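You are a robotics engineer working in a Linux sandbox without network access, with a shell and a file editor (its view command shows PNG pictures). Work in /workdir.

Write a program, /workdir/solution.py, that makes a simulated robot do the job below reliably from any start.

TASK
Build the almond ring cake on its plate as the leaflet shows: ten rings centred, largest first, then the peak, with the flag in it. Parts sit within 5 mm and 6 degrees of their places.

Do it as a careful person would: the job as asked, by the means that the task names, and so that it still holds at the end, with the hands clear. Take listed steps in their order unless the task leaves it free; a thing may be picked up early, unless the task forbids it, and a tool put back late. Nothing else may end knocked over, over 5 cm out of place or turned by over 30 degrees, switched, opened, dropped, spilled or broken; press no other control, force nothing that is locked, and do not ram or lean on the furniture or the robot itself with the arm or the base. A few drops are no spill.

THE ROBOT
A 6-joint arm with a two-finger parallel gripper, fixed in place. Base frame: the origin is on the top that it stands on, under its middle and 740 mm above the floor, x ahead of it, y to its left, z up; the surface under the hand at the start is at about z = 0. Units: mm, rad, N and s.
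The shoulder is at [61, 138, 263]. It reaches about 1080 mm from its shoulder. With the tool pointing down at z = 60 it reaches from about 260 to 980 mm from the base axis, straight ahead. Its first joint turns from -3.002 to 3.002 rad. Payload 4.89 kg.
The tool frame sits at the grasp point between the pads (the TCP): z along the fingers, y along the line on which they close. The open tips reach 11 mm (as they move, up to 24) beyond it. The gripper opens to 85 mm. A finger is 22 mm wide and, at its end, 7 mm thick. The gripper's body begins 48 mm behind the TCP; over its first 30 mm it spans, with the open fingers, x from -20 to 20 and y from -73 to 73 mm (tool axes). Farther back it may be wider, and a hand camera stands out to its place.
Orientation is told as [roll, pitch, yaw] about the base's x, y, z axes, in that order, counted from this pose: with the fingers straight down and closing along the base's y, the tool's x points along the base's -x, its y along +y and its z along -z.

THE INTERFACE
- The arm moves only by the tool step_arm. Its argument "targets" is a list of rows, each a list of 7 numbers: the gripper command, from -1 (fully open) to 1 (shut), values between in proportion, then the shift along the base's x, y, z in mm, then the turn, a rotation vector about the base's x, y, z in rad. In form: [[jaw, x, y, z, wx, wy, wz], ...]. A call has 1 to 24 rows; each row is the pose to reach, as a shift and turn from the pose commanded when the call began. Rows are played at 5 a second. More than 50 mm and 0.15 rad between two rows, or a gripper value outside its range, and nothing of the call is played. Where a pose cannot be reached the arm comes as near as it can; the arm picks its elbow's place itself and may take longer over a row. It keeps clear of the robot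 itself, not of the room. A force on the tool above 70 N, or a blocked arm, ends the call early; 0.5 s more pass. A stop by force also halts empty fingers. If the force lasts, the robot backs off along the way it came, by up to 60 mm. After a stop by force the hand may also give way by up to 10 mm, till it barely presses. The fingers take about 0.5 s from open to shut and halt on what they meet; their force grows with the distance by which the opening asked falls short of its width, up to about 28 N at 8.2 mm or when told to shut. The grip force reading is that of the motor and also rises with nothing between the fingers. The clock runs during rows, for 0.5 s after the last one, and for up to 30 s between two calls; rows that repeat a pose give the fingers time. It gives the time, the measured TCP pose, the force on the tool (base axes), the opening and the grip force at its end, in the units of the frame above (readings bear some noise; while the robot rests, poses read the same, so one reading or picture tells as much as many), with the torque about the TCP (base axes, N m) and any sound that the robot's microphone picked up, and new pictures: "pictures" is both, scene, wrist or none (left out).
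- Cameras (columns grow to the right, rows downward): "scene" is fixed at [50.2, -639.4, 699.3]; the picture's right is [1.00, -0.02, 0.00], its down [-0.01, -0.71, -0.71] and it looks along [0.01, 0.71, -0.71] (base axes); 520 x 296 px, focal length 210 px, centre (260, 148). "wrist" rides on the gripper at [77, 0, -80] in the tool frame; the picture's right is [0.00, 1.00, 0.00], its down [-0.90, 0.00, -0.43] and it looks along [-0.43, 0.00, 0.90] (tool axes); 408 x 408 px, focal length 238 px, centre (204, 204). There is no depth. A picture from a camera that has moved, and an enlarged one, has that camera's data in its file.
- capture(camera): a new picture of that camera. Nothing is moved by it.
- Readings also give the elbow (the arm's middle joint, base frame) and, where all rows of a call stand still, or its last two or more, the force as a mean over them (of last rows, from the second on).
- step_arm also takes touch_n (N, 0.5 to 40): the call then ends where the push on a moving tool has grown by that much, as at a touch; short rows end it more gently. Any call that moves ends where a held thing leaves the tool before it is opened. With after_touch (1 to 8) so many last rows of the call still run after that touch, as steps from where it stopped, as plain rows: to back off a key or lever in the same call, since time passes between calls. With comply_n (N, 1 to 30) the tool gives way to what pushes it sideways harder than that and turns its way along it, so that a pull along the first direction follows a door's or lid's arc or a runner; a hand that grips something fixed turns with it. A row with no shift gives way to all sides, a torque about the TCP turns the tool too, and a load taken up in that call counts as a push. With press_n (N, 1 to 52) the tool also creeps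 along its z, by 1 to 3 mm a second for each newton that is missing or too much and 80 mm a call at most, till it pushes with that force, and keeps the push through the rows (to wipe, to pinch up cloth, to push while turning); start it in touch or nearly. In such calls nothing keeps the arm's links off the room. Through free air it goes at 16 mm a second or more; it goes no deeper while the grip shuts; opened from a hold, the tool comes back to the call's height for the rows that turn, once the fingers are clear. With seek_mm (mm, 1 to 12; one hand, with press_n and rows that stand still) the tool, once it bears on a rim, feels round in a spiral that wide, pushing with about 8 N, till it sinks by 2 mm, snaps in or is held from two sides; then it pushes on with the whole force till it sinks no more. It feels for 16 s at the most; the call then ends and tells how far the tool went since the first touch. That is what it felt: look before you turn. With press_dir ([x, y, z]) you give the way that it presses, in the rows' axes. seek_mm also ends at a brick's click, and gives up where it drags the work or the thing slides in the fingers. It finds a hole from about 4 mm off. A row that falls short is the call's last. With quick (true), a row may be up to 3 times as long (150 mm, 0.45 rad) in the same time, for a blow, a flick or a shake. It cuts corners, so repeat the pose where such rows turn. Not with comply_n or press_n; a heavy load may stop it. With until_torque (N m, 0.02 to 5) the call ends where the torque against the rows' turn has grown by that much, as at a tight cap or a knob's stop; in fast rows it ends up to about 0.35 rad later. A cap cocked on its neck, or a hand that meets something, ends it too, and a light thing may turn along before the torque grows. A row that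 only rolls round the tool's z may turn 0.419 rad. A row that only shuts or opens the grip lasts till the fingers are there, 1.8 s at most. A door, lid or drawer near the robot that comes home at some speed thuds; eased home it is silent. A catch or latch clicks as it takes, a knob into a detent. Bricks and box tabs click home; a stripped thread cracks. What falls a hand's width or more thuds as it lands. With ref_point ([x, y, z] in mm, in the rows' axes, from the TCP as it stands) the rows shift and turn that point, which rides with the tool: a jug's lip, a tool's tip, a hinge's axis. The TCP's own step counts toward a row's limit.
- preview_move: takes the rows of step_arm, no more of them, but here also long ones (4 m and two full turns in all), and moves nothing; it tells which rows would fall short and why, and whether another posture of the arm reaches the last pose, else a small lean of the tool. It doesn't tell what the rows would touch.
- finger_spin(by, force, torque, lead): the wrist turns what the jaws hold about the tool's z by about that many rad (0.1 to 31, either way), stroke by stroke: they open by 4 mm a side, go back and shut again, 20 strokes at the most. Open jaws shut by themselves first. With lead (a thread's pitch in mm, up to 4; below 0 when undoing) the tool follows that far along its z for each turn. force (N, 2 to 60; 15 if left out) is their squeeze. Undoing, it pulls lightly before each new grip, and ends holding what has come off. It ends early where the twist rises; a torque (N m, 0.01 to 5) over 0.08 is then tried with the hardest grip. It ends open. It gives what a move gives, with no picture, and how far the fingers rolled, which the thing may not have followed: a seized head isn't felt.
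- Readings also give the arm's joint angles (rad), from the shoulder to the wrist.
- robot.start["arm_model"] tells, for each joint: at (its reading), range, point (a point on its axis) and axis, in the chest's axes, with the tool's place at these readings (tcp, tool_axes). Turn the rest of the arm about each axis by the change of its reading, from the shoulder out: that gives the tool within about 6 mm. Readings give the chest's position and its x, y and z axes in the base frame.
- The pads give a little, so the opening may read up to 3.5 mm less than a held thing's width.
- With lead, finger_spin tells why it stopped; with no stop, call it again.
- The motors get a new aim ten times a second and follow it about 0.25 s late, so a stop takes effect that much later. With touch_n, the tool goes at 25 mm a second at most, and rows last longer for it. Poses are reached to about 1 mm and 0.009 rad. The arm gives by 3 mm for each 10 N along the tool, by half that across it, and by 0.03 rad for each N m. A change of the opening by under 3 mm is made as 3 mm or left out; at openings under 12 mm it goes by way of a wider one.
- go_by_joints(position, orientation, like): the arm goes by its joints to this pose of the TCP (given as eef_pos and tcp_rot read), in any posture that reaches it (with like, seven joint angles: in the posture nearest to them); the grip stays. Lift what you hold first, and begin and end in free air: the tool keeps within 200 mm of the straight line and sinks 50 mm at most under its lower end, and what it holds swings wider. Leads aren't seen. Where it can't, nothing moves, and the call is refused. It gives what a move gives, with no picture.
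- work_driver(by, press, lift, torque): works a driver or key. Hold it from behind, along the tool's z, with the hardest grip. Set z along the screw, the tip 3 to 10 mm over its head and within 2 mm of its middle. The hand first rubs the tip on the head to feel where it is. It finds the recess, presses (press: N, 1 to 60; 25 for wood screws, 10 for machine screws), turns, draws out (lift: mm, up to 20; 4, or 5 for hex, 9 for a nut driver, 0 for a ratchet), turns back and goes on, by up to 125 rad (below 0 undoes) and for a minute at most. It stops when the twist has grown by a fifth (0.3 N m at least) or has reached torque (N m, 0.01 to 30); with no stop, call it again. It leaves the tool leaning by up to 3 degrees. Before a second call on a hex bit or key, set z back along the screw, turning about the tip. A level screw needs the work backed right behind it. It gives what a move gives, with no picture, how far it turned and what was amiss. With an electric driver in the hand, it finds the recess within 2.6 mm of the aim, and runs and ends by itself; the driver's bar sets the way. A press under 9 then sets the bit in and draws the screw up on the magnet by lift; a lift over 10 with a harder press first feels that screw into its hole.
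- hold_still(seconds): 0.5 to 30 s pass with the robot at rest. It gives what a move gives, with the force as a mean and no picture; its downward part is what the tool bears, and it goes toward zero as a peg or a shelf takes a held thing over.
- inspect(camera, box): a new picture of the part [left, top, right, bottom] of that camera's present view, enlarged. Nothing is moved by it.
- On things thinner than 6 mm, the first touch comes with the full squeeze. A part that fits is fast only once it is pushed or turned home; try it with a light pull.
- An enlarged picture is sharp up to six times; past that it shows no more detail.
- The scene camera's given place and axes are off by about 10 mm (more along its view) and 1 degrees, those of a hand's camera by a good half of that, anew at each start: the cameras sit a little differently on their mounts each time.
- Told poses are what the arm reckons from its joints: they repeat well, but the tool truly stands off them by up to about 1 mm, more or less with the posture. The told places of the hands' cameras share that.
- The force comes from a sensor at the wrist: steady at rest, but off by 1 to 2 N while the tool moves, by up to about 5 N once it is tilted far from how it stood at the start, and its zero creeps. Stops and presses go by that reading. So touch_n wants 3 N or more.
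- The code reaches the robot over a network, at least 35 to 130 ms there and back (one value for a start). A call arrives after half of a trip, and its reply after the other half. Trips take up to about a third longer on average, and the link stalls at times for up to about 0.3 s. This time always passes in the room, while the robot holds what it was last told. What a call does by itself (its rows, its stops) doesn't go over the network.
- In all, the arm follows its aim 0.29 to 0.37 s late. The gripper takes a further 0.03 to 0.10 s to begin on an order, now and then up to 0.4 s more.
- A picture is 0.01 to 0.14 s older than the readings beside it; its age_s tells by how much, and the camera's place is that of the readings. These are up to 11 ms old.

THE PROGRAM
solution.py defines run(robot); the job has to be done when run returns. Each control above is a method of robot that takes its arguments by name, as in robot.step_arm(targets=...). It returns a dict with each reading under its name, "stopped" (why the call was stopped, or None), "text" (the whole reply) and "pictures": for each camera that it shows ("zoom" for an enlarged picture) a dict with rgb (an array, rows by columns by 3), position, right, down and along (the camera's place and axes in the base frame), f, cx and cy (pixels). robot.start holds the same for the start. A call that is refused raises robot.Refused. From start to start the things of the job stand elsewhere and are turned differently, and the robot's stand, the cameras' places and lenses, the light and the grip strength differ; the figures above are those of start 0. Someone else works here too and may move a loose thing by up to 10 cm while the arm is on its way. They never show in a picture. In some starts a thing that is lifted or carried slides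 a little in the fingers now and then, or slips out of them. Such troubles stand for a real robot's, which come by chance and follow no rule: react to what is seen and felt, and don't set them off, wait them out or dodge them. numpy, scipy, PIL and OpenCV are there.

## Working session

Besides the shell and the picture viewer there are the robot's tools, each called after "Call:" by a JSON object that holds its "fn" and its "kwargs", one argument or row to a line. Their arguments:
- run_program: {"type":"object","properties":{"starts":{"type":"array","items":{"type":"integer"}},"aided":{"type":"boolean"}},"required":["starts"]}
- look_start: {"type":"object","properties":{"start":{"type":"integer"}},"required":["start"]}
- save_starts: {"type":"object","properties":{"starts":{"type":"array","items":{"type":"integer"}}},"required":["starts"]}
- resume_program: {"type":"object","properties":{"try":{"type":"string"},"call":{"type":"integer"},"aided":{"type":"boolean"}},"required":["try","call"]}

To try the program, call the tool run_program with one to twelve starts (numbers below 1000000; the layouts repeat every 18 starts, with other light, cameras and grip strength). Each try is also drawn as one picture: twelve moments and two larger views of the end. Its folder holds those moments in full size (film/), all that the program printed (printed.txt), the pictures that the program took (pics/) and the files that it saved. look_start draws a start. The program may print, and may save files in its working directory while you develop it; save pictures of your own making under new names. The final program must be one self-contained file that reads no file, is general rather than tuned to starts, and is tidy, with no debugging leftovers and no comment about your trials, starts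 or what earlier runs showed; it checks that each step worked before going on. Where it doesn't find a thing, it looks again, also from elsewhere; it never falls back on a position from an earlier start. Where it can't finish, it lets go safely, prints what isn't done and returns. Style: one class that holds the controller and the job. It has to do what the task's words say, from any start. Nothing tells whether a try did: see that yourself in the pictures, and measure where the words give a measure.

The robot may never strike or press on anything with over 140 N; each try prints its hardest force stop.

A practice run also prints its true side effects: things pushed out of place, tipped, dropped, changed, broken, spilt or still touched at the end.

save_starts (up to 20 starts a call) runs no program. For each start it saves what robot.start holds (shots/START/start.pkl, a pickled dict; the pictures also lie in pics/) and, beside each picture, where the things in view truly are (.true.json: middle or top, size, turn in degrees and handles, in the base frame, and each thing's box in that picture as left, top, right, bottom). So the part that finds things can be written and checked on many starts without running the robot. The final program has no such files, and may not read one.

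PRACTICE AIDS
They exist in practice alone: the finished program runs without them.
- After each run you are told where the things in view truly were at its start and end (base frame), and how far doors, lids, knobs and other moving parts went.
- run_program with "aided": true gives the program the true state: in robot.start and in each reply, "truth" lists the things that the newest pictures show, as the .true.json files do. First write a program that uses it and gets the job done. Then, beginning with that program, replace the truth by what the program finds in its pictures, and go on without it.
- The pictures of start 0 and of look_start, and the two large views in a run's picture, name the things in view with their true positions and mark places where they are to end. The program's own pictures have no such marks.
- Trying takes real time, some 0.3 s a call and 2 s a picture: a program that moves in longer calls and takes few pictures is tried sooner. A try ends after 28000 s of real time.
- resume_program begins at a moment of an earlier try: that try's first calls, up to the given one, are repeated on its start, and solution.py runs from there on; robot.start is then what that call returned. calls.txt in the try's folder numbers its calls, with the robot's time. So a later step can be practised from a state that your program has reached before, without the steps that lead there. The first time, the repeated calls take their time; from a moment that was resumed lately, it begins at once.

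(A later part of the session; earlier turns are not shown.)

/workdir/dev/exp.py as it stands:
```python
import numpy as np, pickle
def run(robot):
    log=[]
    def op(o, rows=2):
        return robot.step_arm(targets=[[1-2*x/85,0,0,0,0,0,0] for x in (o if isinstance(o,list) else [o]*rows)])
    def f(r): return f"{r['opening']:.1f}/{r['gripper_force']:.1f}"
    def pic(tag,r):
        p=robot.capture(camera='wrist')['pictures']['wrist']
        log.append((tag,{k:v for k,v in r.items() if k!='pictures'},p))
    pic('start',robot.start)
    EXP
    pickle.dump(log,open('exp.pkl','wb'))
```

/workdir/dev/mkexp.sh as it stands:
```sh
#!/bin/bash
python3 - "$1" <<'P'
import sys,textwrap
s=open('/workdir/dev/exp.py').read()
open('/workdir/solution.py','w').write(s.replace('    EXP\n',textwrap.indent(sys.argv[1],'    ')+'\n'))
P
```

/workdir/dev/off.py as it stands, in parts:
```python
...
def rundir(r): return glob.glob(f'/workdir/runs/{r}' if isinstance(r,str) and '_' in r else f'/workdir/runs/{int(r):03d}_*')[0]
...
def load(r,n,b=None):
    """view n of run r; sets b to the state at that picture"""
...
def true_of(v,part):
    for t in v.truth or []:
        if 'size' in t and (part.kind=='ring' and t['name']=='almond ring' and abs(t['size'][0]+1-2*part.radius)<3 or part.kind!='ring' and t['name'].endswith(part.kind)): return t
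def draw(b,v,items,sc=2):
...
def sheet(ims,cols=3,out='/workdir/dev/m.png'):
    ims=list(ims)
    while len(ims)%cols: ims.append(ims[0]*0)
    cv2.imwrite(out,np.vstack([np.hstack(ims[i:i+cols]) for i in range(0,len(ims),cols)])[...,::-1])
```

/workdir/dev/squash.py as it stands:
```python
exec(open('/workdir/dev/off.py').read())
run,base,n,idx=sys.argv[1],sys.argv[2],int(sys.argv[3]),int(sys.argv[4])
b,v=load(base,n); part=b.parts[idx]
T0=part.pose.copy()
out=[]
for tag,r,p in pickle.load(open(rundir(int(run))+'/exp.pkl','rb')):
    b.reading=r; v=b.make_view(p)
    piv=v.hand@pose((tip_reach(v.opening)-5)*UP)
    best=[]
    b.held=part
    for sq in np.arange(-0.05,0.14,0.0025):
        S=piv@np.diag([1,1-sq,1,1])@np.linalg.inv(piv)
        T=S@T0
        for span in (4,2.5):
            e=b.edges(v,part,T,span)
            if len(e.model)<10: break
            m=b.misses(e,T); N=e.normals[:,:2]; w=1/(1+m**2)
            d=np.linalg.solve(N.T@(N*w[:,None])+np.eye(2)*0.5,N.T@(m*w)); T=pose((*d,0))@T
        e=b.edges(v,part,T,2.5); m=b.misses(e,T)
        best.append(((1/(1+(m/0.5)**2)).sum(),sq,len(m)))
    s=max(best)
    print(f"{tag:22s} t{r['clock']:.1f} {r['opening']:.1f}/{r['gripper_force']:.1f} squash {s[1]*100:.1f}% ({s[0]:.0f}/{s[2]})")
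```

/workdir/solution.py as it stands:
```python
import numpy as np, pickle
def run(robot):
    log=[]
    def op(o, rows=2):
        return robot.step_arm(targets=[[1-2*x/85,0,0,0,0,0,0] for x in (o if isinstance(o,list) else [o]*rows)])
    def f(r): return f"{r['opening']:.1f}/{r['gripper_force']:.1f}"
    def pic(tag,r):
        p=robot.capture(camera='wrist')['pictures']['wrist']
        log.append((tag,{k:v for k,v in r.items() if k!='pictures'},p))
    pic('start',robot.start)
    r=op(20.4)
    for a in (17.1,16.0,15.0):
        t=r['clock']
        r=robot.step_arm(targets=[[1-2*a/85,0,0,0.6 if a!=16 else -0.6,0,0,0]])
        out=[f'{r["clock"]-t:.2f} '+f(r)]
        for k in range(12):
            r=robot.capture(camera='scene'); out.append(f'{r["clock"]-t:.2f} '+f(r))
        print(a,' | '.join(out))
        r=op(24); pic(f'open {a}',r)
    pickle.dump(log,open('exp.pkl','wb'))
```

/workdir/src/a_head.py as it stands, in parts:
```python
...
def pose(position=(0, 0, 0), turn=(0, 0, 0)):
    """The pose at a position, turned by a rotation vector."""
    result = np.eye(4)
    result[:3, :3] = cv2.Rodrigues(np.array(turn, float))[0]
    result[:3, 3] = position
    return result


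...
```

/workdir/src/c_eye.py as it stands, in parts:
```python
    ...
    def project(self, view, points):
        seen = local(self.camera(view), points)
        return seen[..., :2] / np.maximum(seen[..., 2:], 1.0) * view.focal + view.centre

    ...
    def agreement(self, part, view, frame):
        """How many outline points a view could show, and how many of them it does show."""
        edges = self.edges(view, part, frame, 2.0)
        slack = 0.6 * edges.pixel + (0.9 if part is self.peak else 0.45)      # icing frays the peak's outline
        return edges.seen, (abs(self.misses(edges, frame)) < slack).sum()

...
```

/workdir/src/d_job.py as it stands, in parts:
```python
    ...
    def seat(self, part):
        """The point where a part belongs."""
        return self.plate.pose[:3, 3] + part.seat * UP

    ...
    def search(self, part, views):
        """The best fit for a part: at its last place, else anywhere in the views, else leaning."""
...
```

Call:
{"fn": "resume_program", "kwargs": {
  "try": "035_start36",
  "call": 59
}}

```text
start 36: the program crashed; ended at 138 s after 4 calls; force stops 0; side effects: tower ring0 is still touched; picture: runs/042_start36/film.png
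truly, at the start (base frame, mm): footed cake plate middle [650.0, -73.0, 15.0], turned 145.0 degrees; almond ring middle [408.0, -377.0, 16.0], turned -41.0 degrees; almond ring middle [942.0, 152.0, 16.0], turned 44.0 degrees; almond ring middle [240.0, -252.0, 16.0], turned 47.0 degrees; almond ring middle [555.0, -284.0, 16.0], turned -117.0 degrees; almond ring middle [822.0, 17.0, 16.0], turned 44.0 degrees; almond ring middle [811.0, 315.0, 16.0], turned 44.0 degrees; almond ring middle [774.0, 172.0, 16.0], turned 44.0 degrees; almond ring middle [398.0, -192.0, 16.0], turned -77.0 degrees; almond ring middle [329.0, -86.0, 16.0], turned -51.0 degrees; almond ring middle [725.0, 81.0, 16.0], turned 44.0 degrees; almond peak middle [841.0, 221.0, 21.0], turned -151.0 degrees; cake flag middle [677.0, 128.0, 12.0], turned -127.0 degrees; ring cake leaflet middle [414.0, 235.0, 133.0], turned 37.0 degrees; blue t-shirt middle [588.0, 622.0, 37.0], its own corners (two of the hem, then the upper outer ends) [[630.0, 643.0, 5.0], [595.0, 601.0, 5.0], [532.0, 539.0, 5.0], [584.0, 691.0, 5.0]], the middle of its top edge [566.0, 602.0, 61.0], 19% lying open; washing basin middle [590.0, 612.0, 43.0], turned 45.0 degrees
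truly, at the end (base frame, mm): almond ring middle [407.0, -377.0, 16.0], turned -42.0 degrees; almond ring middle [942.0, 152.0, 16.0], turned 44.0 degrees; almond ring middle [240.0, -252.0, 16.0], turned 47.0 degrees; almond ring middle [555.0, -284.0, 16.0], turned -117.0 degrees; almond ring middle [398.0, -192.0, 16.0], turned -77.0 degrees; almond ring middle [329.0, -86.0, 16.0], turned -51.0 degrees; left cooling board middle [414.0, -237.0, 4.0], turned 45.0 degrees
Traceback (most recent call last):
  File "solution.py", line 17, in run
    r=robot.capture(camera='scene'); out.append(f'{r["clock"]-t:.2f} '+f(r))
                                                   ~^^^^^^^^^
KeyError: 'clock'
```

```bash
cd /workdir; python3 dev/squash.py 42 035_start36 22 0
```

```text
Traceback (most recent call last):
  File "/workdir/dev/squash.py", line 6, in <module>
    for tag,r,p in pickle.load(open(rundir(int(run))+'/exp.pkl','rb')):
                               ~~~~^^^^^^^^^^^^^^^^^^^^^^^^^^^^^^^^^^
FileNotFoundError: [Errno 2] No such file or directory: '/workdir/runs/042_start36/exp.pkl'
```

```bash
cd /workdir; dev/mkexp.sh "r=op(20.4)
for a in (17.1,16.0):
    t=r['clock']
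    r=robot.step_arm(targets=[[1-2*a/85,0,0,0.6 if a!=16 else -0.6,0,0,0]])
    print(a,r['clock']-t,f(r))
    for k in range(10): pic(f'{a} +{k}',r)
    r=robot.hold_still(seconds=0.5); print(r['clock']-t,f(r)); pic('held',r)
    r=op(24); pic(f'open {a}',r)"
```

```text
(no output)
```

Call:
{"fn": "resume_program", "kwargs": {
  "try": "035_start36",
  "call": 59
}}

```text
start 36: the program ran to its end; ended at 147 s after 32 calls; force stops 0; side effects: none; picture: runs/043_start36/film.png
truly, at the start (base frame, mm): footed cake plate middle [650.0, -73.0, 15.0], turned 145.0 degrees; almond ring middle [408.0, -377.0, 16.0], turned -41.0 degrees; almond ring middle [942.0, 152.0, 16.0], turned 44.0 degrees; almond ring middle [240.0, -252.0, 16.0], turned 47.0 degrees; almond ring middle [555.0, -284.0, 16.0], turned -117.0 degrees; almond ring middle [822.0, 17.0, 16.0], turned 44.0 degrees; almond ring middle [811.0, 315.0, 16.0], turned 44.0 degrees; almond ring middle [774.0, 172.0, 16.0], turned 44.0 degrees; almond ring middle [398.0, -192.0, 16.0], turned -77.0 degrees; almond ring middle [329.0, -86.0, 16.0], turned -51.0 degrees; almond ring middle [725.0, 81.0, 16.0], turned 44.0 degrees; almond peak middle [841.0, 221.0, 21.0], turned -151.0 degrees; cake flag middle [677.0, 128.0, 12.0], turned -127.0 degrees; ring cake leaflet middle [414.0, 235.0, 133.0], turned 37.0 degrees; blue t-shirt middle [588.0, 622.0, 37.0], its own corners (two of the hem, then the upper outer ends) [[630.0, 643.0, 5.0], [595.0, 601.0, 5.0], [532.0, 539.0, 5.0], [584.0, 691.0, 5.0]], the middle of its top edge [566.0, 602.0, 61.0], 19% lying open; washing basin middle [590.0, 612.0, 43.0], turned 45.0 degrees
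truly, at the end (base frame, mm): almond ring middle [407.0, -377.0, 16.0], turned -42.0 degrees; almond ring middle [942.0, 152.0, 16.0], turned 44.0 degrees; almond ring middle [240.0, -252.0, 16.0], turned 47.0 degrees; almond ring middle [555.0, -284.0, 16.0], turned -117.0 degrees; almond ring middle [398.0, -192.0, 16.0], turned -77.0 degrees; almond ring middle [329.0, -86.0, 16.0], turned -51.0 degrees; left cooling board middle [414.0, -237.0, 4.0], turned 45.0 degrees
17.1 1.5 27.3/2.0
4.0 17.7/2.7
16.0 2.0 16.8/7.5
4.5 16.8/7.2
```

```bash
cd /workdir; python3 dev/squash.py 43 035_start36 22 0
```

```text
start                  t134.4 32.5/0.1 squash -2.0% (60/86)
17.1 +0                t137.4 27.3/2.0 squash 5.3% (62/91)
17.1 +1                t137.4 27.3/2.0 squash 4.3% (63/90)
17.1 +2                t137.4 27.3/2.0 squash 4.0% (55/83)
17.1 +3                t137.4 27.3/2.0 squash 4.3% (58/83)
17.1 +4                t137.4 27.3/2.0 squash 4.0% (55/83)
17.1 +5                t137.4 27.3/2.0 squash 4.0% (57/82)
17.1 +6                t137.4 27.3/2.0 squash 4.5% (57/84)
17.1 +7                t137.4 27.3/2.0 squash 4.3% (55/83)
17.1 +8                t137.4 27.3/2.0 squash 4.5% (54/82)
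17.1 +9                t137.4 27.3/2.0 squash 4.5% (54/83)
held                   t139.9 17.7/2.7 squash 4.3% (49/69)
open 17.1              t141.3 24.4/0.0 squash 1.8% (60/82)
16.0 +0                t143.3 16.8/7.5 squash 6.3% (50/72)
16.0 +1                t143.3 16.8/7.5 squash 6.3% (50/72)
16.0 +2                t143.3 16.8/7.5 squash 6.3% (52/72)
16.0 +3                t143.3 16.8/7.5 squash 6.5% (49/71)
16.0 +4                t143.3 16.8/7.5 squash 6.3% (52/72)
16.0 +5                t143.3 16.8/7.5 squash 6.3% (49/72)
16.0 +6                t143.3 16.8/7.5 squash 6.3% (52/72)
16.0 +7                t143.3 16.8/7.5 squash 6.3% (51/72)
16.0 +8                t143.3 16.8/7.5 squash 6.3% (53/72)
16.0 +9                t143.3 16.8/7.5 squash 6.3% (52/72)
held                   t145.8 16.8/7.2 squash 6.5% (51/72)
open 16.0              t147.3 23.5/0.1 squash 1.8% (56/79)
```

```bash
cd /workdir; cat > dev/t2.py <<'E'
exec(open('/workdir/dev/off.py').read())
L=pickle.load(open(rundir(43)+'/exp.pkl','rb'))
ims=[cv2.resize(L[i][2]['rgb'][150:330,100:300],None,fx=2,fy=2) for i in (0,1,2,3,4,11)]
print([L[i][2].get('age_s') for i in range(6)]); print(L[1][1]['text'])
sheet(ims,3)
E
python3 dev/t2.py; sed -n 58,66p runs/043_start36/calls.txt
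```

```text
[0.033, 0.042, 0.049, 0.021, 0.051, 0.024]
clock: 137.4
eef_pos: [460.1, -346.1, 34.5]
tcp_rot: [-0.003, 0.002, -1.047]
contact_force: [-0.1, -0.2, 0.2]
moment: [0.02, -0.05, 0.02]
opening: 27.3
gripper_force: 2.0
joint angles: [-0.967, 0.564, 0.0, 2.086, 2.648, 1.574, 0.08]
elbow: [194.9, -183.1, 621.9]
joints allow a turn about the tool's z of: [2.967, -3.142]
chest position: [0.1, 0.1, 263.1]
chest axes: [[1.0, 0.0, 0.0], [0.0, 1.0, 0.0], [0.0, 0.0, 1.0]]
58 131.3 s capture
59 134.4 s step_arm
60 134.6 s capture
61 135.9 s step_arm
62 137.4 s step_arm
63 137.5 s capture
64 137.6 s capture
65 137.8 s capture
66 137.9 s capture
```

View /workdir/dev/m.png

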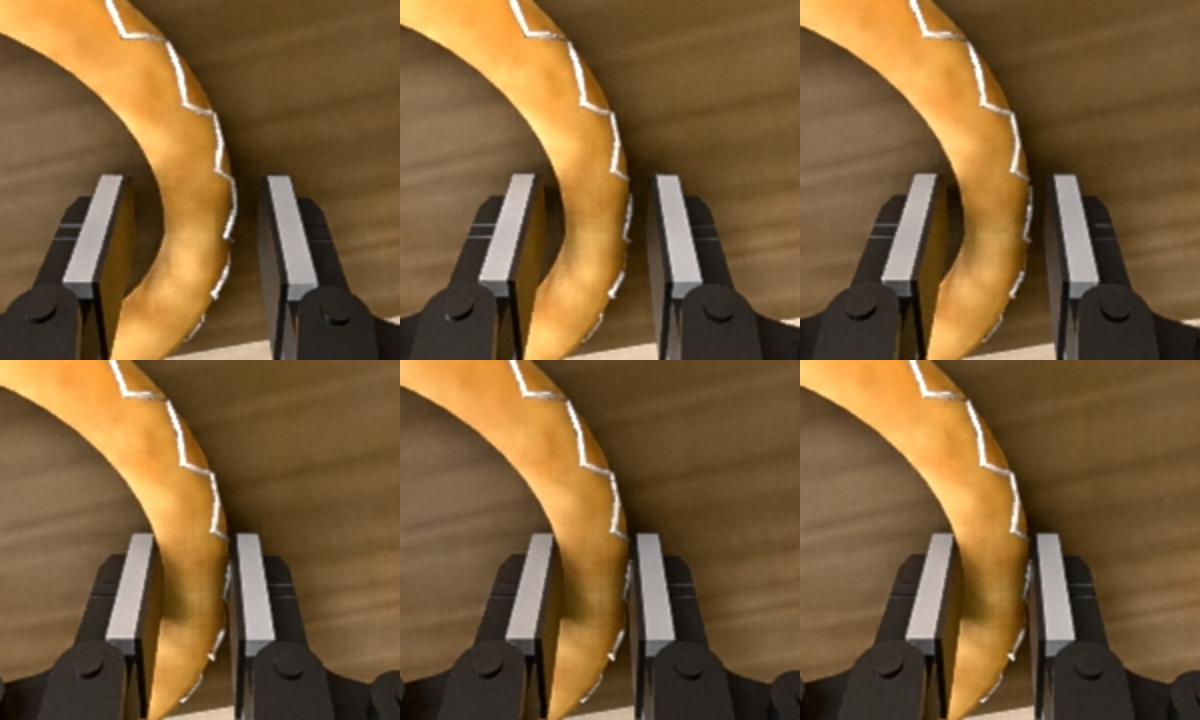

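```bash
cd /workdir; cat > dev/sq.py <<'E'
import re,glob,os,sys,numpy as np
rows=[]
for run in sys.argv[1:]:
  for d in sorted(glob.glob(f'/workdir/runs/{int(run):03d}_start*')):
    f=d+'/log.txt' if os.path.exists(d+'/log.txt') else d+'/printed.txt'
    T={int(l.split()[0]):float(l.split()[1]) for l in open(d+'/calls.txt') if l[0].isdigit()}
    for l in open(f):
        m=re.search(r' c(\d+)\]   squeeze w([\d.]+) asked ([\d.]+) ([\d.]+) \[(.*)\]',l)
        if not m or float(m[2])<14: continue
        c=int(m[1]); F=eval('['+m[5]+']'); n=len(F)
        dt=[T[c-2*(n-1-i)]-T[c-2*(n-1-i)-1] for i in range(n)]
        do=[T[c-2*(n-1-i)-1]-T[c-2*(n-1-i)-2] for i in range(1,n)]
        rows.append((os.path.basename(d),float(m[2]),F,dt,do))
for d in sorted({r[0] for r in rows}):
    print(d[:3],d[9:],' | '.join(' '.join(f'{f}@{t:.1f}' for f,t in zip(r[2],r[3])) for r in rows if r[0]==d))
E
python3 dev/sq.py 34 35
```

```text
034 15 3.1@1.4 5.7@1.3 | 7.2@1.3 7.5@1.3 4.5@1.2 | 5.9@1.3 | 4.7@1.4 | 7.1@1.5 5.1@1.1 | 4.6@1.3 | 8.0@1.5 2.3@1.8 5.9@1.3 | 0.9@1.7 4.2@1.3 7.1@1.7 4.8@1.3 | 6.5@1.3 | 3.7@1.7 5.5@1.3 | 6.1@1.3
034 16 8.6@1.6 4.1@2.2 8.3@1.4 2.8@1.4 6.1@1.3 | 5.3@1.4 | 9.0@1.3 0.5@1.9 8.7@1.1 1.6@2.0 5.3@1.2 | 5.7@1.3 | 8.3@1.4 3.5@2.2 7.8@1.6 4.7@1.4 | 6.1@1.3 | 4.8@1.3 | 5.3@1.5 | 0.6@2.0 0.1@2.1 4.2@1.4 6.8@1.2 | 6.0@1.5 | 6.5@1.6
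034 31 6.9@1.5 | 9.2@1.3 4.1@1.1 7.7@1.2 3.8@1.3 6.6@1.3 | 7.8@1.2 5.0@1.9 | 7.2@1.2 6.2@1.3 | 3.9@1.2 7.4@1.3 3.9@1.3 7.1@1.3 6.8@1.1 | 6.8@1.3 | 6.6@1.5 | 5.4@1.5 | 5.9@1.3 | 3.9@1.3 6.1@1.3 | 5.3@2.4
034 4 10.4@1.4 4.6@2.2 | 4.0@1.3 7.9@1.3 4.2@1.3 7.1@1.5 4.0@1.3 5.8@1.3 | 7.3@1.4 4.1@1.4 7.0@1.6 | 7.0@1.6 | 7.0@1.6 | 4.6@1.3 | 6.3@1.6 | 4.9@1.6 | 5.7@1.3 | 4.0@1.5 3.5@1.2 5.4@1.6 | 4.1@1.4 4.1@2.3 6.0@1.5
034 5 5.9@1.2 | 4.2@1.3 6.1@1.0 | 4.4@1.2 6.7@1.3 | 4.3@1.3 5.8@1.1 | 4.0@1.3 4.5@1.2 | 3.8@1.2 4.1@1.3 5.9@1.3 | 3.3@1.3 6.5@1.3 | 4.5@1.3 | 2.2@1.6 3.3@1.3 4.3@1.2 4.3@1.2 4.9@1.3 | 5.8@1.2 | 5.5@1.2 | 5.6@1.3
034 6 6.3@1.5 | 8.7@1.2 3.5@1.2 5.6@1.1 | 8.0@1.3 4.1@1.3 6.9@1.3 | 6.4@1.3 | 6.4@1.2 | 6.4@1.9 | 3.5@1.3 7.4@1.2 5.9@1.1 | 4.6@1.3 | 5.0@1.3 | 6.3@1.2 | 4.3@1.2 4.4@1.9 5.5@1.5 | 4.7@1.2 | 5.6@1.3
034 8 6.8@1.4 | 3.4@1.4 5.1@1.4 | 5.0@1.5 | 2.9@1.4 4.7@1.5 | 3.2@1.4 5.2@1.4 | 4.6@1.4 | 4.8@1.5 | 6.9@1.4 | 4.2@2.1 4.7@1.4 | 5.1@1.4 | 2.3@1.4 3.9@1.4 4.3@1.4 7.0@1.4 | 5.1@1.4
034 9 5.0@1.3 | 10.2@1.3 2.8@1.1 4.4@2.0 9.4@1.4 2.6@1.1 6.5@1.2 | 12.8@1.4 0.1@1.7 9.6@1.4 3.9@2.0 8.9@1.5 3.1@1.1 | 10.6@1.5 2.6@1.1 6.3@1.3 | 9.8@1.2 0.0@1.9 5.2@1.2 | 4.9@1.2 | 6.1@1.3 | 7.9@2.1 2.2@1.6 4.7@2.1 | 7.1@1.3 8.5@1.4 2.5@1.1 6.2@1.2 | 4.4@1.4 0.1@1.4 2.4@1.3 4.5@1.2 | 7.4@1.2 5.8@1.2 | 6.3@1.2 | 6.2@1.3 | 0.5@2.3 4.2@1.2 4.1@1.3 5.9@1.3
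035 17 4.8@1.3 | 2.9@1.3 4.6@1.7 | 2.9@1.3 4.9@1.3 | 1.5@1.3 4.0@1.3 5.5@1.2 | 1.2@1.9 4.3@1.9 4.3@1.9 5.2@1.2 | 2.2@1.3 4.3@1.3 4.9@1.3 | 2.5@1.3 4.1@1.3 4.7@1.3 | 2.6@1.3 2.4@1.2 3.5@1.3 4.3@1.3 4.5@1.3 | 4.5@1.2 | 2.4@1.9 4.0@1.3 6.1@1.3 | 3.0@1.3 4.0@1.3 4.8@1.3
035 33 0.0@1.4 3.3@1.4 4.4@2.1 6.6@1.4 | 4.2@1.4 4.7@2.2 | 3.2@1.4 4.2@1.4 5.0@1.4 | 3.4@1.4 2.5@1.4 5.0@1.4 | 0.3@1.3 3.5@1.4 5.2@1.2 | 1.9@1.4 4.9@1.2 | 3.0@1.4 4.3@1.8 6.5@1.4 | 5.2@1.4 | 4.8@1.4 | 3.5@2.0 4.4@1.4 5.0@1.4 | 4.0@1.6 5.1@1.4
035 36 0.0@1.8 7.7@2.1 0.0@1.9 5.0@1.3
035 37 5.6@1.3 | 5.9@1.3 | 6.8@1.3 | 4.9@1.3 | 0.1@2.2 4.4@1.9 8.9@1.5 1.5@1.9 4.6@1.9 | 2.6@1.3 3.9@1.3 3.6@1.0 4.6@2.0
035 38 3.9@1.3 3.5@1.3 6.5@1.3
035 4 4.5@1.4 | 3.8@1.6 6.6@1.5 | 0.9@2.2 6.7@1.6 | 3.5@2.1 7.1@1.2 3.4@1.4 7.1@1.5 3.6@1.4 7.4@1.3 | 3.0@1.4 3.4@2.2 5.9@1.4 | 1.1@2.0 3.1@2.2 7.2@1.2 4.2@1.3 7.9@1.3 4.1@1.3 5.6@1.3 | 3.9@1.4 3.3@1.8 6.6@1.6 | 2.7@1.7 4.2@1.4 5.7@1.2 | 3.8@1.4 4.9@1.2 | 1.9@1.3 0.0@1.6 3.2@1.4 5.0@1.5 | 0.1@1.4 3.0@2.1 5.5@1.3
035 41 4.6@1.3 | 3.4@1.3 5.5@1.2 | 4.0@1.2 5.3@1.3 | 4.3@1.2 3.6@1.3 5.2@1.3 | 3.3@1.3 3.6@1.1 5.3@1.3 | 1.6@1.3 5.2@1.9 | 3.2@1.9 2.7@1.3 5.4@1.3 | 1.6@1.3 2.6@1.3 4.6@1.3 | 3.9@1.3 4.4@1.3 5.4@1.3 | 1.6@1.2 1.6@1.6 3.7@1.3 5.1@1.3 | 4.0@1.3 3.4@1.1 5.1@1.3
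035 48 4.0@1.2 7.1@1.9 5.5@1.3 | 4.7@1.3 | 2.6@1.3 3.4@1.5 6.7@1.1 | 4.2@1.3 4.1@1.1 4.2@1.3 6.5@1.1 | 4.9@1.2 | 4.6@1.3 | 2.3@1.3 3.7@1.9 6.4@1.9 | 2.7@1.3 4.3@1.3 4.0@1.3 6.6@1.2 | 2.7@1.3 4.9@1.2 | 3.0@1.3 2.9@1.5 4.5@1.4 | 1.2@1.3 3.2@1.3 0.1@1.8 3.3@1.3 3.3@1.3 5.7@1.3 | 5.1@1.3
035 53 9.3@1.5 1.0@1.8 4.8@2.2 | 9.0@1.5 0.8@1.8 5.8@1.6 | 5.7@1.3 | 4.7@1.3 | 3.9@1.3 0.0@2.5 4.1@1.3 29.2@2.1 0.1@1.0 0.0@1.3 0.1@1.3 0.1@1.3 0.9@1.8 2.9@1.7
035 7 6.0@1.3 | 1.4@1.3 1.6@1.3 4.0@1.1 4.1@1.3 6.1@1.2 | 2.2@1.7 4.0@1.3 4.4@1.3 5.7@1.4 | 2.4@1.3 3.6@1.3 5.7@1.3 | 3.7@1.3 4.5@1.3 | 2.0@1.3 4.4@1.3 4.4@1.1 4.6@1.3 | 2.4@1.3 3.6@1.3 6.2@1.3 | 2.5@1.9 4.4@1.4 4.3@1.3 5.8@1.3 | 1.6@1.4 4.4@2.1 3.9@1.3 0.0@1.3 0.1@1.3 0.1@1.4 0.0@1.3 0.1@1.3 0.1@1.3 0.0@1.3
```

```bash
cd /workdir; cat > solution.py <<'E'
def run(robot):
    r=robot.step_arm(targets=[[0.3,0,0,0,0,0,0]]*2)
    print(r['opening'])
E
```

```text
(no output)
```

Call:
{"fn": "resume_program", "kwargs": {
  "try": "035_start37",
  "call": 140
}}

```text
start 37: the program ran to its end; ended at 288 s after 1 calls; force stops 0; side effects: none; picture: runs/044_start37/film.png
truly, at the start (base frame, mm): footed cake plate middle [625.0, -34.0, 15.0], turned -135.0 degrees; almond ring middle [367.0, -422.0, 15.0], turned -46.0 degrees; almond ring middle [945.0, 103.0, 16.0], turned 62.0 degrees; almond ring middle [286.0, -230.0, 16.0], turned 45.0 degrees; almond ring middle [593.0, -239.0, 16.0], turned -52.0 degrees; almond ring middle [825.0, 19.0, 16.0], turned 45.0 degrees; almond ring middle [808.0, 316.0, 16.0], turned 45.0 degrees; almond ring middle [774.0, 174.0, 16.0], turned 45.0 degrees; almond ring middle [434.0, -167.0, 16.0], turned 12.0 degrees; almond ring middle [390.0, -53.0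, 16.0], turned -100.0 degrees; almond ring middle [715.0, 108.0, 16.0], turned 164.0 degrees; almond peak middle [711.0, 251.0, 21.0], turned 45.0 degrees; cake flag middle [667.0, 145.0, 12.0], turned 116.0 degrees; left cooling board middle [414.0, -237.0, 4.0], turned 45.0 degrees
truly, at the end (base frame, mm): footed cake plate middle [625.0, -34.0, 15.0], turned -135.0 degrees; almond ring middle [624.0, -33.0, 38.0], turned 5.0 degrees; almond ring middle [624.0, -34.0, 54.0], turned 20.0 degrees; almond ring middle [624.0, -32.0, 70.0], turned 85.0 degrees; almond ring middle [594.0, -239.0, 16.0], turned -52.0 degrees; almond ring middle [825.0, 19.0, 16.0], turned 45.0 degrees; almond ring middle [808.0, 316.0, 16.0], turned 45.0 degrees; almond ring middle [774.0, 174.0, 16.0], turned 45.0 degrees; almond ring middle [434.0, -167.0, 16.0], turned 12.0 degrees; almond ring middle [390.0, -53.0, 16.0], turned -100.0 degrees; almond ring middle [715.0, 108.0, 16.0], turned 164.0 degrees; almond peak middle [711.0, 251.0, 21.0], turned 45.0 degrees; cake flag middle [667.0, 145.0, 12.0], turned 116.0 degrees; left cooling board middle [414.0, -237.0, 4.0], turned 45.0 degrees
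29.9
```

```bash
cd /workdir; dev/mkexp.sh "for a in (15.9,15.5,15.1,14.7,14.3,13.8,13.2,12.4,0):
    r=op(a); r=robot.hold_still(seconds=8); pic(f'shut {a}',r)
    r=op(28); r=robot.hold_still(seconds=2); pic('open',r)"
```

```text
(no output)
```

Call:
{"fn": "resume_program", "kwargs": {
  "try": "035_start36",
  "call": 59
}}

```text
start 36: the program ran to its end; ended at 263 s after 55 calls; force stops 0; side effects: tower ring0 broken; picture: runs/045_start36/film.png
truly, at the start (base frame, mm): footed cake plate middle [650.0, -73.0, 15.0], turned 145.0 degrees; almond ring middle [408.0, -377.0, 16.0], turned -41.0 degrees; almond ring middle [942.0, 152.0, 16.0], turned 44.0 degrees; almond ring middle [240.0, -252.0, 16.0], turned 47.0 degrees; almond ring middle [555.0, -284.0, 16.0], turned -117.0 degrees; almond ring middle [822.0, 17.0, 16.0], turned 44.0 degrees; almond ring middle [811.0, 315.0, 16.0], turned 44.0 degrees; almond ring middle [774.0, 172.0, 16.0], turned 44.0 degrees; almond ring middle [398.0, -192.0, 16.0], turned -77.0 degrees; almond ring middle [329.0, -86.0, 16.0], turned -51.0 degrees; almond ring middle [725.0, 81.0, 16.0], turned 44.0 degrees; almond peak middle [841.0, 221.0, 21.0], turned -151.0 degrees; cake flag middle [677.0, 128.0, 12.0], turned -127.0 degrees; ring cake leaflet middle [414.0, 235.0, 133.0], turned 37.0 degrees; blue t-shirt middle [588.0, 622.0, 37.0], its own corners (two of the hem, then the upper outer ends) [[630.0, 643.0, 5.0], [595.0, 601.0, 5.0], [532.0, 539.0, 5.0], [584.0, 691.0, 5.0]], the middle of its top edge [566.0, 602.0, 61.0], 19% lying open; washing basin middle [590.0, 612.0, 43.0], turned 45.0 degrees
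truly, at the end (base frame, mm): almond ring middle [407.0, -376.0, 16.0], turned -42.0 degrees; almond ring middle [942.0, 152.0, 16.0], turned 44.0 degrees; almond ring middle [240.0, -252.0, 16.0], turned 47.0 degrees; almond ring middle [555.0, -284.0, 16.0], turned -117.0 degrees; almond ring middle [398.0, -192.0, 16.0], turned -77.0 degrees; almond ring middle [329.0, -86.0, 16.0], turned -51.0 degrees; left cooling board middle [414.0, -237.0, 4.0], turned 45.0 degrees
```

```bash
cd /workdir; sed -i 's/np.arange(-0.05,0.14,0.0025)/np.arange(-0.04,0.3,0.004)/' dev/squash.py; python3 dev/squash.py 45 035_start36 22 0
```

```text
start                  t134.4 32.5/0.1 squash -2.0% (60/86)
shut 15.9              t144.7 17.7/9.3 squash 3.6% (50/68)
open                   t148.8 28.1/0.0 squash -2.4% (60/82)
shut 15.5              t158.8 17.7/10.6 squash 3.6% (49/68)
open                   t162.9 28.1/0.1 squash -2.0% (59/84)
shut 15.1              t173.0 17.1/14.0 squash 4.4% (50/69)
open                   t177.1 28.1/0.1 squash -2.4% (60/83)
shut 14.7              t187.1 17.1/16.5 squash 4.8% (52/69)
open                   t191.2 27.5/0.1 squash -2.4% (60/83)
shut 14.3              t201.9 17.1/16.3 squash 4.8% (50/69)
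open                   t206.0 27.5/0.1 squash -2.0% (59/84)
shut 13.8              t216.1 16.8/21.1 squash 6.8% (48/70)
open                   t220.2 28.4/0.0 squash -0.8% (57/84)
shut 13.2              t230.7 16.8/23.2 squash 8.8% (48/73)
open                   t234.5 28.1/0.1 squash 1.2% (62/85)
shut 12.4              t244.6 16.5/23.1 squash 8.0% (51/73)
open                   t248.6 28.1/0.0 squash 1.2% (61/86)
shut 0                 t258.7 12.5/43.2 squash 29.6% (29/89)
open                   t262.8 28.4/0.1 squash 26.8% (48/110)
```

```bash
cd /workdir; grep -h "lower" -B1 runs/035_start17/log.txt | grep -A1 "grip 60\|grip peak" | cut -c1-60;  grep -h "lower" -B1 runs/035_start53/log.txt | grep -A1 "grip 140" | cut -c1-60; dev/mkexp.sh "for a in (2.3,2.8,3.3,3.8,4.3,4.8):
    r=op(18.2-a); r=robot.hold_still(seconds=8); pic(f'shut {a}',r)
    r=op(28); r=robot.hold_still(seconds=2); pic('open',r)"
```

```text
[510s p85 c261]   grip 60 mm ring cost 0.0 angles [-29.8  -0
[516s p86 c264]   lower left 0.0 [ 0.4 -0.   0.2] F [-0.1, 0
--
[591s p101 c306]   grip peak cost 0.1 angles [10.1  0.  -0. 
[596s p102 c309]   lower left 0.0 [ 0.3  0.  -0.2] F [0.1, -
[153s p27 c69]   grip 140 mm ring cost 0.0 angles [-77.7   3
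[159s p28 c72]   lower left 0.0 [-0.2 -0.2 -0.4] F [-0.7, -0
```

Call:
{"fn": "resume_program", "kwargs": {
  "try": "035_start53",
  "call": 72
}}

```text
start 53: the program ran to its end; ended at 245 s after 37 calls; force stops 0; side effects: none; picture: runs/046_start53/film.png
truly, at the start (base frame, mm): footed cake plate middle [572.0, 2.0, 15.0], turned 47.0 degrees; almond ring middle [375.0, -438.0, 15.0], turned 136.0 degrees; almond ring middle [943.0, 157.0, 16.0], turned 45.0 degrees; almond ring middle [228.0, -266.0, 16.0], turned -102.0 degrees; almond ring middle [490.0, -293.0, 16.0], turned 21.0 degrees; almond ring middle [843.0, 33.0, 16.0], turned 145.0 degrees; almond ring middle [808.0, 316.0, 16.0], turned 45.0 degrees; almond ring middle [774.0, 174.0, 16.0], turned 45.0 degrees; almond ring middle [422.0, -162.0, 16.0], turned 133.0 degrees; almond ring middle [389.0, -35.0, 16.0], turned 40.0 degrees; almond ring middle [716.0, 83.0, 16.0], turned 179.0 degrees; almond peak middle [737.0, 256.0, 21.0], turned 60.0 degrees; cake flag middle [667.0, 124.0, 12.0], turned -156.0 degrees; ring cake leaflet middle [379.0, 204.0, 133.0], turned 42.0 degrees
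truly, at the end (base frame, mm): footed cake plate middle [572.0, 2.0, 15.0], turned 47.0 degrees; almond ring middle [375.0, -438.0, 15.0], turned 136.0 degrees; almond ring middle [943.0, 157.0, 16.0], turned 45.0 degrees; almond ring middle [228.0, -266.0, 16.0], turned -102.0 degrees; almond ring middle [490.0, -293.0, 16.0], turned 21.0 degrees; almond ring middle [843.0, 33.0, 16.0], turned 145.0 degrees; almond ring middle [808.0, 316.0, 16.0], turned 45.0 degrees; almond ring middle [774.0, 174.0, 16.0], turned 45.0 degrees; almond ring middle [389.0, -35.0, 16.0], turned 40.0 degrees; almond ring middle [716.0, 83.0, 16.0], turned 179.0 degrees; left cooling board middle [414.0, -237.0, 4.0], turned 45.0 degrees
```

```bash
cd /workdir; python3 dev/squash.py 46 035_start53 28 0; dev/mkexp.sh "for a in (4.0,4.8,5.6,6.4,7.2,8,9):
    r=op(60-a); r=robot.hold_still(seconds=8); pic(f'shut {a}',r)
    r=op(72); r=robot.hold_still(seconds=2); pic('open',r)"
```

```text
start                  t159.1 32.3/0.0 squash -0.8% (57/85)
shut 2.3               t169.8 18.2/12.9 squash 4.4% (49/72)
open                   t173.8 27.7/0.1 squash -1.2% (53/81)
shut 2.8               t184.6 18.2/15.8 squash 4.8% (49/72)
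open                   t188.5 27.7/0.0 squash -1.2% (53/82)
shut 3.3               t198.4 18.2/21.1 squash 6.4% (49/75)
open                   t202.3 28.4/0.1 squash -0.8% (54/82)
shut 3.8               t212.2 17.5/22.4 squash 6.8% (52/74)
open                   t216.1 28.1/0.0 squash 0.8% (52/84)
shut 4.3               t226.9 17.5/22.9 squash 7.6% (53/77)
open                   t230.8 28.1/0.0 squash 0.4% (52/83)
shut 4.8               t241.4 17.5/24.1 squash 8.4% (55/78)
open                   t245.3 27.7/0.1 squash 1.6% (55/86)
```

Call:
{"fn": "resume_program", "kwargs": {
  "try": "035_start17",
  "call": 264
}}

```text
start 17: the program ran to its end; ended at 617 s after 43 calls; force stops 0; side effects: none; picture: runs/047_start17/film.png
truly, at the start (base frame, mm): footed cake plate middle [572.0, 2.0, 15.0], turned 47.0 degrees; almond ring middle [375.0, -438.0, 15.0], turned 136.0 degrees; almond ring middle [943.0, 156.0, 16.0], turned 45.0 degrees; almond ring middle [228.0, -266.0, 16.0], turned -102.0 degrees; almond ring middle [490.0, -293.0, 16.0], turned 21.0 degrees; almond ring middle [843.0, 33.0, 16.0], turned 145.0 degrees; almond ring middle [808.0, 316.0, 16.0], turned 45.0 degrees; almond ring middle [774.0, 173.0, 16.0], turned 45.0 degrees; almond ring middle [421.0, -163.0, 16.0], turned 133.0 degrees; almond ring middle [389.0, -35.0, 16.0], turned 40.0 degrees; almond ring middle [716.0, 83.0, 16.0], turned 179.0 degrees; almond peak middle [737.0, 256.0, 21.0], turned 60.0 degrees; cake flag middle [667.0, 124.0, 12.0], turned -156.0 degrees; ring cake leaflet middle [377.0, 195.0, 133.0], turned 41.0 degrees; blue t-shirt middle [588.0, 622.0, 37.0], its own corners (two of the hem, then the upper outer ends)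 [[630.0, 643.0, 5.0], [595.0, 601.0, 5.0], [532.0, 539.0, 5.0], [584.0, 691.0, 5.0]], the middle of its top edge [566.0, 602.0, 61.0], 19% lying open; washing basin middle [590.0, 612.0, 43.0], turned 45.0 degrees
truly, at the end (base frame, mm): footed cake plate middle [572.0, 2.0, 15.0], turned 47.0 degrees; almond ring middle [572.0, 3.0, 38.0], turned -174.0 degrees; almond ring middle [572.0, 3.0, 54.0], turned 46.0 degrees; almond ring middle [572.0, 4.0, 70.0], turned -83.0 degrees; almond ring middle [572.0, 2.0, 86.0], turned 40.0 degrees; almond ring middle [572.0, 2.0, 102.0], turned 145.0 degrees; almond ring middle [573.0, 2.0, 118.0], turned 26.0 degrees; almond ring middle [572.0, 3.0, 134.0], turned 34.0 degrees; almond ring middle [572.0, 3.0, 150.0], turned 165.0 degrees; almond ring middle [389.0, -35.0, 16.0], turned 39.0 degrees; almond ring middle [716.0, 83.0, 16.0], turned 179.0 degrees; left cooling board middle [414.0, -237.0, 4.0], turned 45.0 degrees; ring cake leaflet middle [432.0, 241.0, 133.0], turned 40.0 degrees
```

```bash
cd /workdir; python3 dev/squash.py 47 035_start17 86 8
```

```text
start                  t515.8 78.5/0.0 squash 0.4% (107/139)
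shut 4.0               t525.7 58.9/6.2 squash 2.8% (99/124)
open                   t530.0 72.4/0.0 squash -0.0% (104/139)
shut 4.8               t540.5 58.3/7.1 squash 3.6% (99/124)
open                   t544.5 72.0/0.0 squash 0.4% (106/140)
shut 5.6               t555.0 58.0/9.3 squash 4.0% (98/124)
open                   t559.0 72.4/0.0 squash 0.8% (109/140)
shut 6.4               t569.5 58.0/10.5 squash 4.4% (99/124)
open                   t573.9 72.4/0.2 squash 0.4% (106/140)
shut 7.2               t584.4 57.6/11.9 squash 4.8% (99/124)
open                   t588.3 72.0/0.1 squash -0.0% (105/140)
shut 8                 t598.9 57.2/14.0 squash 5.2% (99/124)
open                   t602.8 72.7/0.1 squash 0.4% (106/139)
shut 9                 t613.4 57.2/15.0 squash 4.8% (99/124)
open                   t617.3 72.7/0.1 squash -0.0% (105/139)
```

```bash
cd /workdir; sed -n 44,80p runs/035_start7/log.txt | cut -c1-190; tail -n 22 runs/035_start38/log.txt | head -8 | cut -c1-190
```

```text
[400s p64 c199]   hover same 0.87/750 [557.2  10.2 140.5] t0.4 err[ 1.2  0.2 -1.5] T0
[416s p67 c207] look 90 mm ring n1 share 0.82/272 [558.   10.8 117.9] t0.3 err[-0.   0.8 -0.1] T0 seat-off [-0.   0.3  0.2]
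[424s p69 c211] look 80 mm ring n24 share 0.80/288 [756.2 182.1  15.2] t2.3 err[-0.8  0.1 -0.8] T0 seat-off 
[424s p69 c211]   grip 80 mm ring cost 0.0 angles [ 1.6 -0.  -0.3 -1.6] room 48
[431s p70 c214]   lower left 0.0 [ 0.1 -0.1 -0.2] F [-0.5, -0.2, 0.8] 
[437s p70 c219]   squeeze w19.8 asked 17.7 20.1 [2.4, 3.6, 6.2]
[438s p70 c220]   LOST 80 mm ring [756.7, 152.1, 65.2] stopped in row 5: the held thing left the tool; the commanded pose is now the measured one None 17.7
Trying again: the 80 mm ring slipped out of the fingers.
[447s p72 c225] look 80 mm ring n22 share 0.77/288 [757.4 182.8  15. ] t0.3 err[ 0.4  0.8 -1. ] T0 seat-off 
[447s p72 c225]   grip 80 mm ring cost 0.0 angles [ 1.7 -0.1 -0.3 -1.7] room 48
[454s p73 c228]   lower left 0.0 [-0.1 -0.1 -0.4] F [-0.7, 0.4, 0.8] 
[463s p73 c235]   squeeze w19.8 asked 17.6 20.1 [2.5, 4.4, 4.3, 5.8]
[467s p74 c238]   hold same n1 share 0.91/76 [684.8  84.9  48.6] t0.4 err[-0.2 -0.1  0.6] T0 | was 0.1 err[-0.5 -0.4 -0.6] T0 F 5.9
[471s p75 c240]   hover SLID 0.48/859 [558.5  10.  155.7] t0.1 err[-0.5 -1.   0.7] T1
Trying again: the 80 mm ring has slid in the fingers.
[476s p76 c243]   hold same n1 share 0.91/79 [700.3 -26.8 186.9] t0.2 err[ 0.3  0.2 -0.1] T1 | was 0.1 err[-0.1 -0.2  0.8] T1 F 5.2
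[479s p77 c245]   hover same 0.95/852 [557.7   9.8 155.9] t0.1 err[-0.3 -0.2  0.9] T1
[495s p80 c253] look 80 mm ring n2 share 0.74/190 [557.1  11.2 133.7] t6.4 err[-1.9  0.2 -0.3] T0 seat-off [-0.   0.8 -0. ]
[495s p80 c253]   grip 80 mm ring cost 0.1 angles [-12.8  -6.1   2.1 -42.3] room 48
[503s p81 c256]   lower left 0.0 [ 0.3 -0.   0.2] F [-0.7, 0.4, 0.3] 
[528s p81 c275]   squeeze w19.8 asked 10.5 10.8 [1.6, 4.4, 3.9, 0.0, 0.1, 0.1, 0.0, 0.1, 0.1, 0.0]
Trying again: the fingers missed the 80 mm ring.
[545s p84 c283] look 80 mm ring n70 share 0.67/143 [557.7  11.4 119.9] t0.6 err[-0.3 -0.6  1.9] T0 seat-off [-0.   0.8 -0. ]
[545s p84 c283]   close look FAILED 80 mm ring
[578s p91 c297] look 80 mm ring n104 share 0.68/148 [559.   12.  112.7] t8.6 err[ 1.  -0.  -5.3] T0 seat-off 
[578s p91 c297]   close look FAILED 80 mm ring
[622s p100 c316] look 80 mm ring n33 share 0.52/201 [ 467.  -180.4   18.1] t9.3 err[ -91.  -192.4  -99.9] T0 seat-off 
[622s p100 c316]   close look FAILED 80 mm ring
[671s p109 c336] look 80 mm ring n42 share 0.55/30 [527.1  10.2  36.5] t7.4 err[-30.9  -1.8 -81.5] T0 seat-off 
[671s p109 c336]   close look FAILED 80 mm ring
[718s p118 c355] look 80 mm ring n48 share 0.62/40 [528.1  -2.2  36.3] t8.0 err[-29.9 -14.2 -81.7] T0 seat-off 
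[718s p118 c355]   close look FAILED 80 mm ring
  File "solution.py", line 1655, in advance
    super().advance()
    ~~~~~~~~~~~~~~~^^
  File "solution.py", line 1461, in advance
    self.locate(part)
[135s p22 c59]   lower left 0.0 [-0.1 -0.8 -0.1] F [-0.1, -0.4, 0.2] 
[141s p22 c64]   squeeze w18.2 asked 16.3 18.9 [3.9, 3.5, 6.5]
[147s p23 c67]   hold SLID [-1.3 -0.5  4.5] 2deg n1 share 0.91/81 [ 554.8 -123.2   41.8] t2.5 err[ 0.8 -0.2  0.8] T2 | was 2.3 err[-0.1  1.2  4.8] T2 F 5.6
[150s p24 c69]   hover SLID 0.29/596 [601.1  48.9  61.3] t0.2 err[ 1.1 -1.1 12.3] T9
Trying again: the 140 mm ring has slid in the fingers.
[152s p24 c70]   LOST 140 mm ring [557.2, 6.9, 114.8] stopped in row 5: the held thing left the tool; the commanded pose is now the measured one None 16.1
  File "solution.py", line 477, in play
    self.lose()
```

```bash
cd /workdir; cat > dev/t1.py <<'E'
exec(open('/workdir/dev/off.py').read())
ims=[]
b=None
for n in (68,69,78,79,80,81):
    b,v=load('035_start7',n,b); p=b.parts[6]
    t=true_of(v,p); T=pose(np.array(t['centre'])-(0,0,8)) if t else p.pose
    if n in(78,79,80): T=pose(b.seat(p))
    print(n,t and t['centre'],p.pose[:3,3],b.agreement(p,v,T))
    im=draw(b,v,[(p,T)],4); c=(b.project(v,T[:3,3])*4).astype(int).clip(300,1632-300)
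    ims.append(im[c[1]-300:c[1]+300,c[0]-300:c[0]+300])
sheet(ims,3)
E
python3 dev/t1.py
```

```text
68 [757.0, 182.0, 16.0] [755.3 183.1   5.7] (np.int64(144), np.int64(109))
69 [757.0, 182.0, 16.0] [755.3 183.1   5.7] (np.int64(144), np.int64(103))
78 [559.0, 11.0, 134.0] [558.   10.5 125.8] (np.int64(58), np.int64(25))
79 [559.0, 11.0, 134.0] [558.   10.5 125.8] (np.int64(72), np.int64(34))
80 [559.0, 11.0, 134.0] [558.   10.5 125.8] (np.int64(61), np.int64(42))
81 [559.0, 11.0, 134.0] [558.   11.3 125.7] (np.int64(52), np.int64(44))
```

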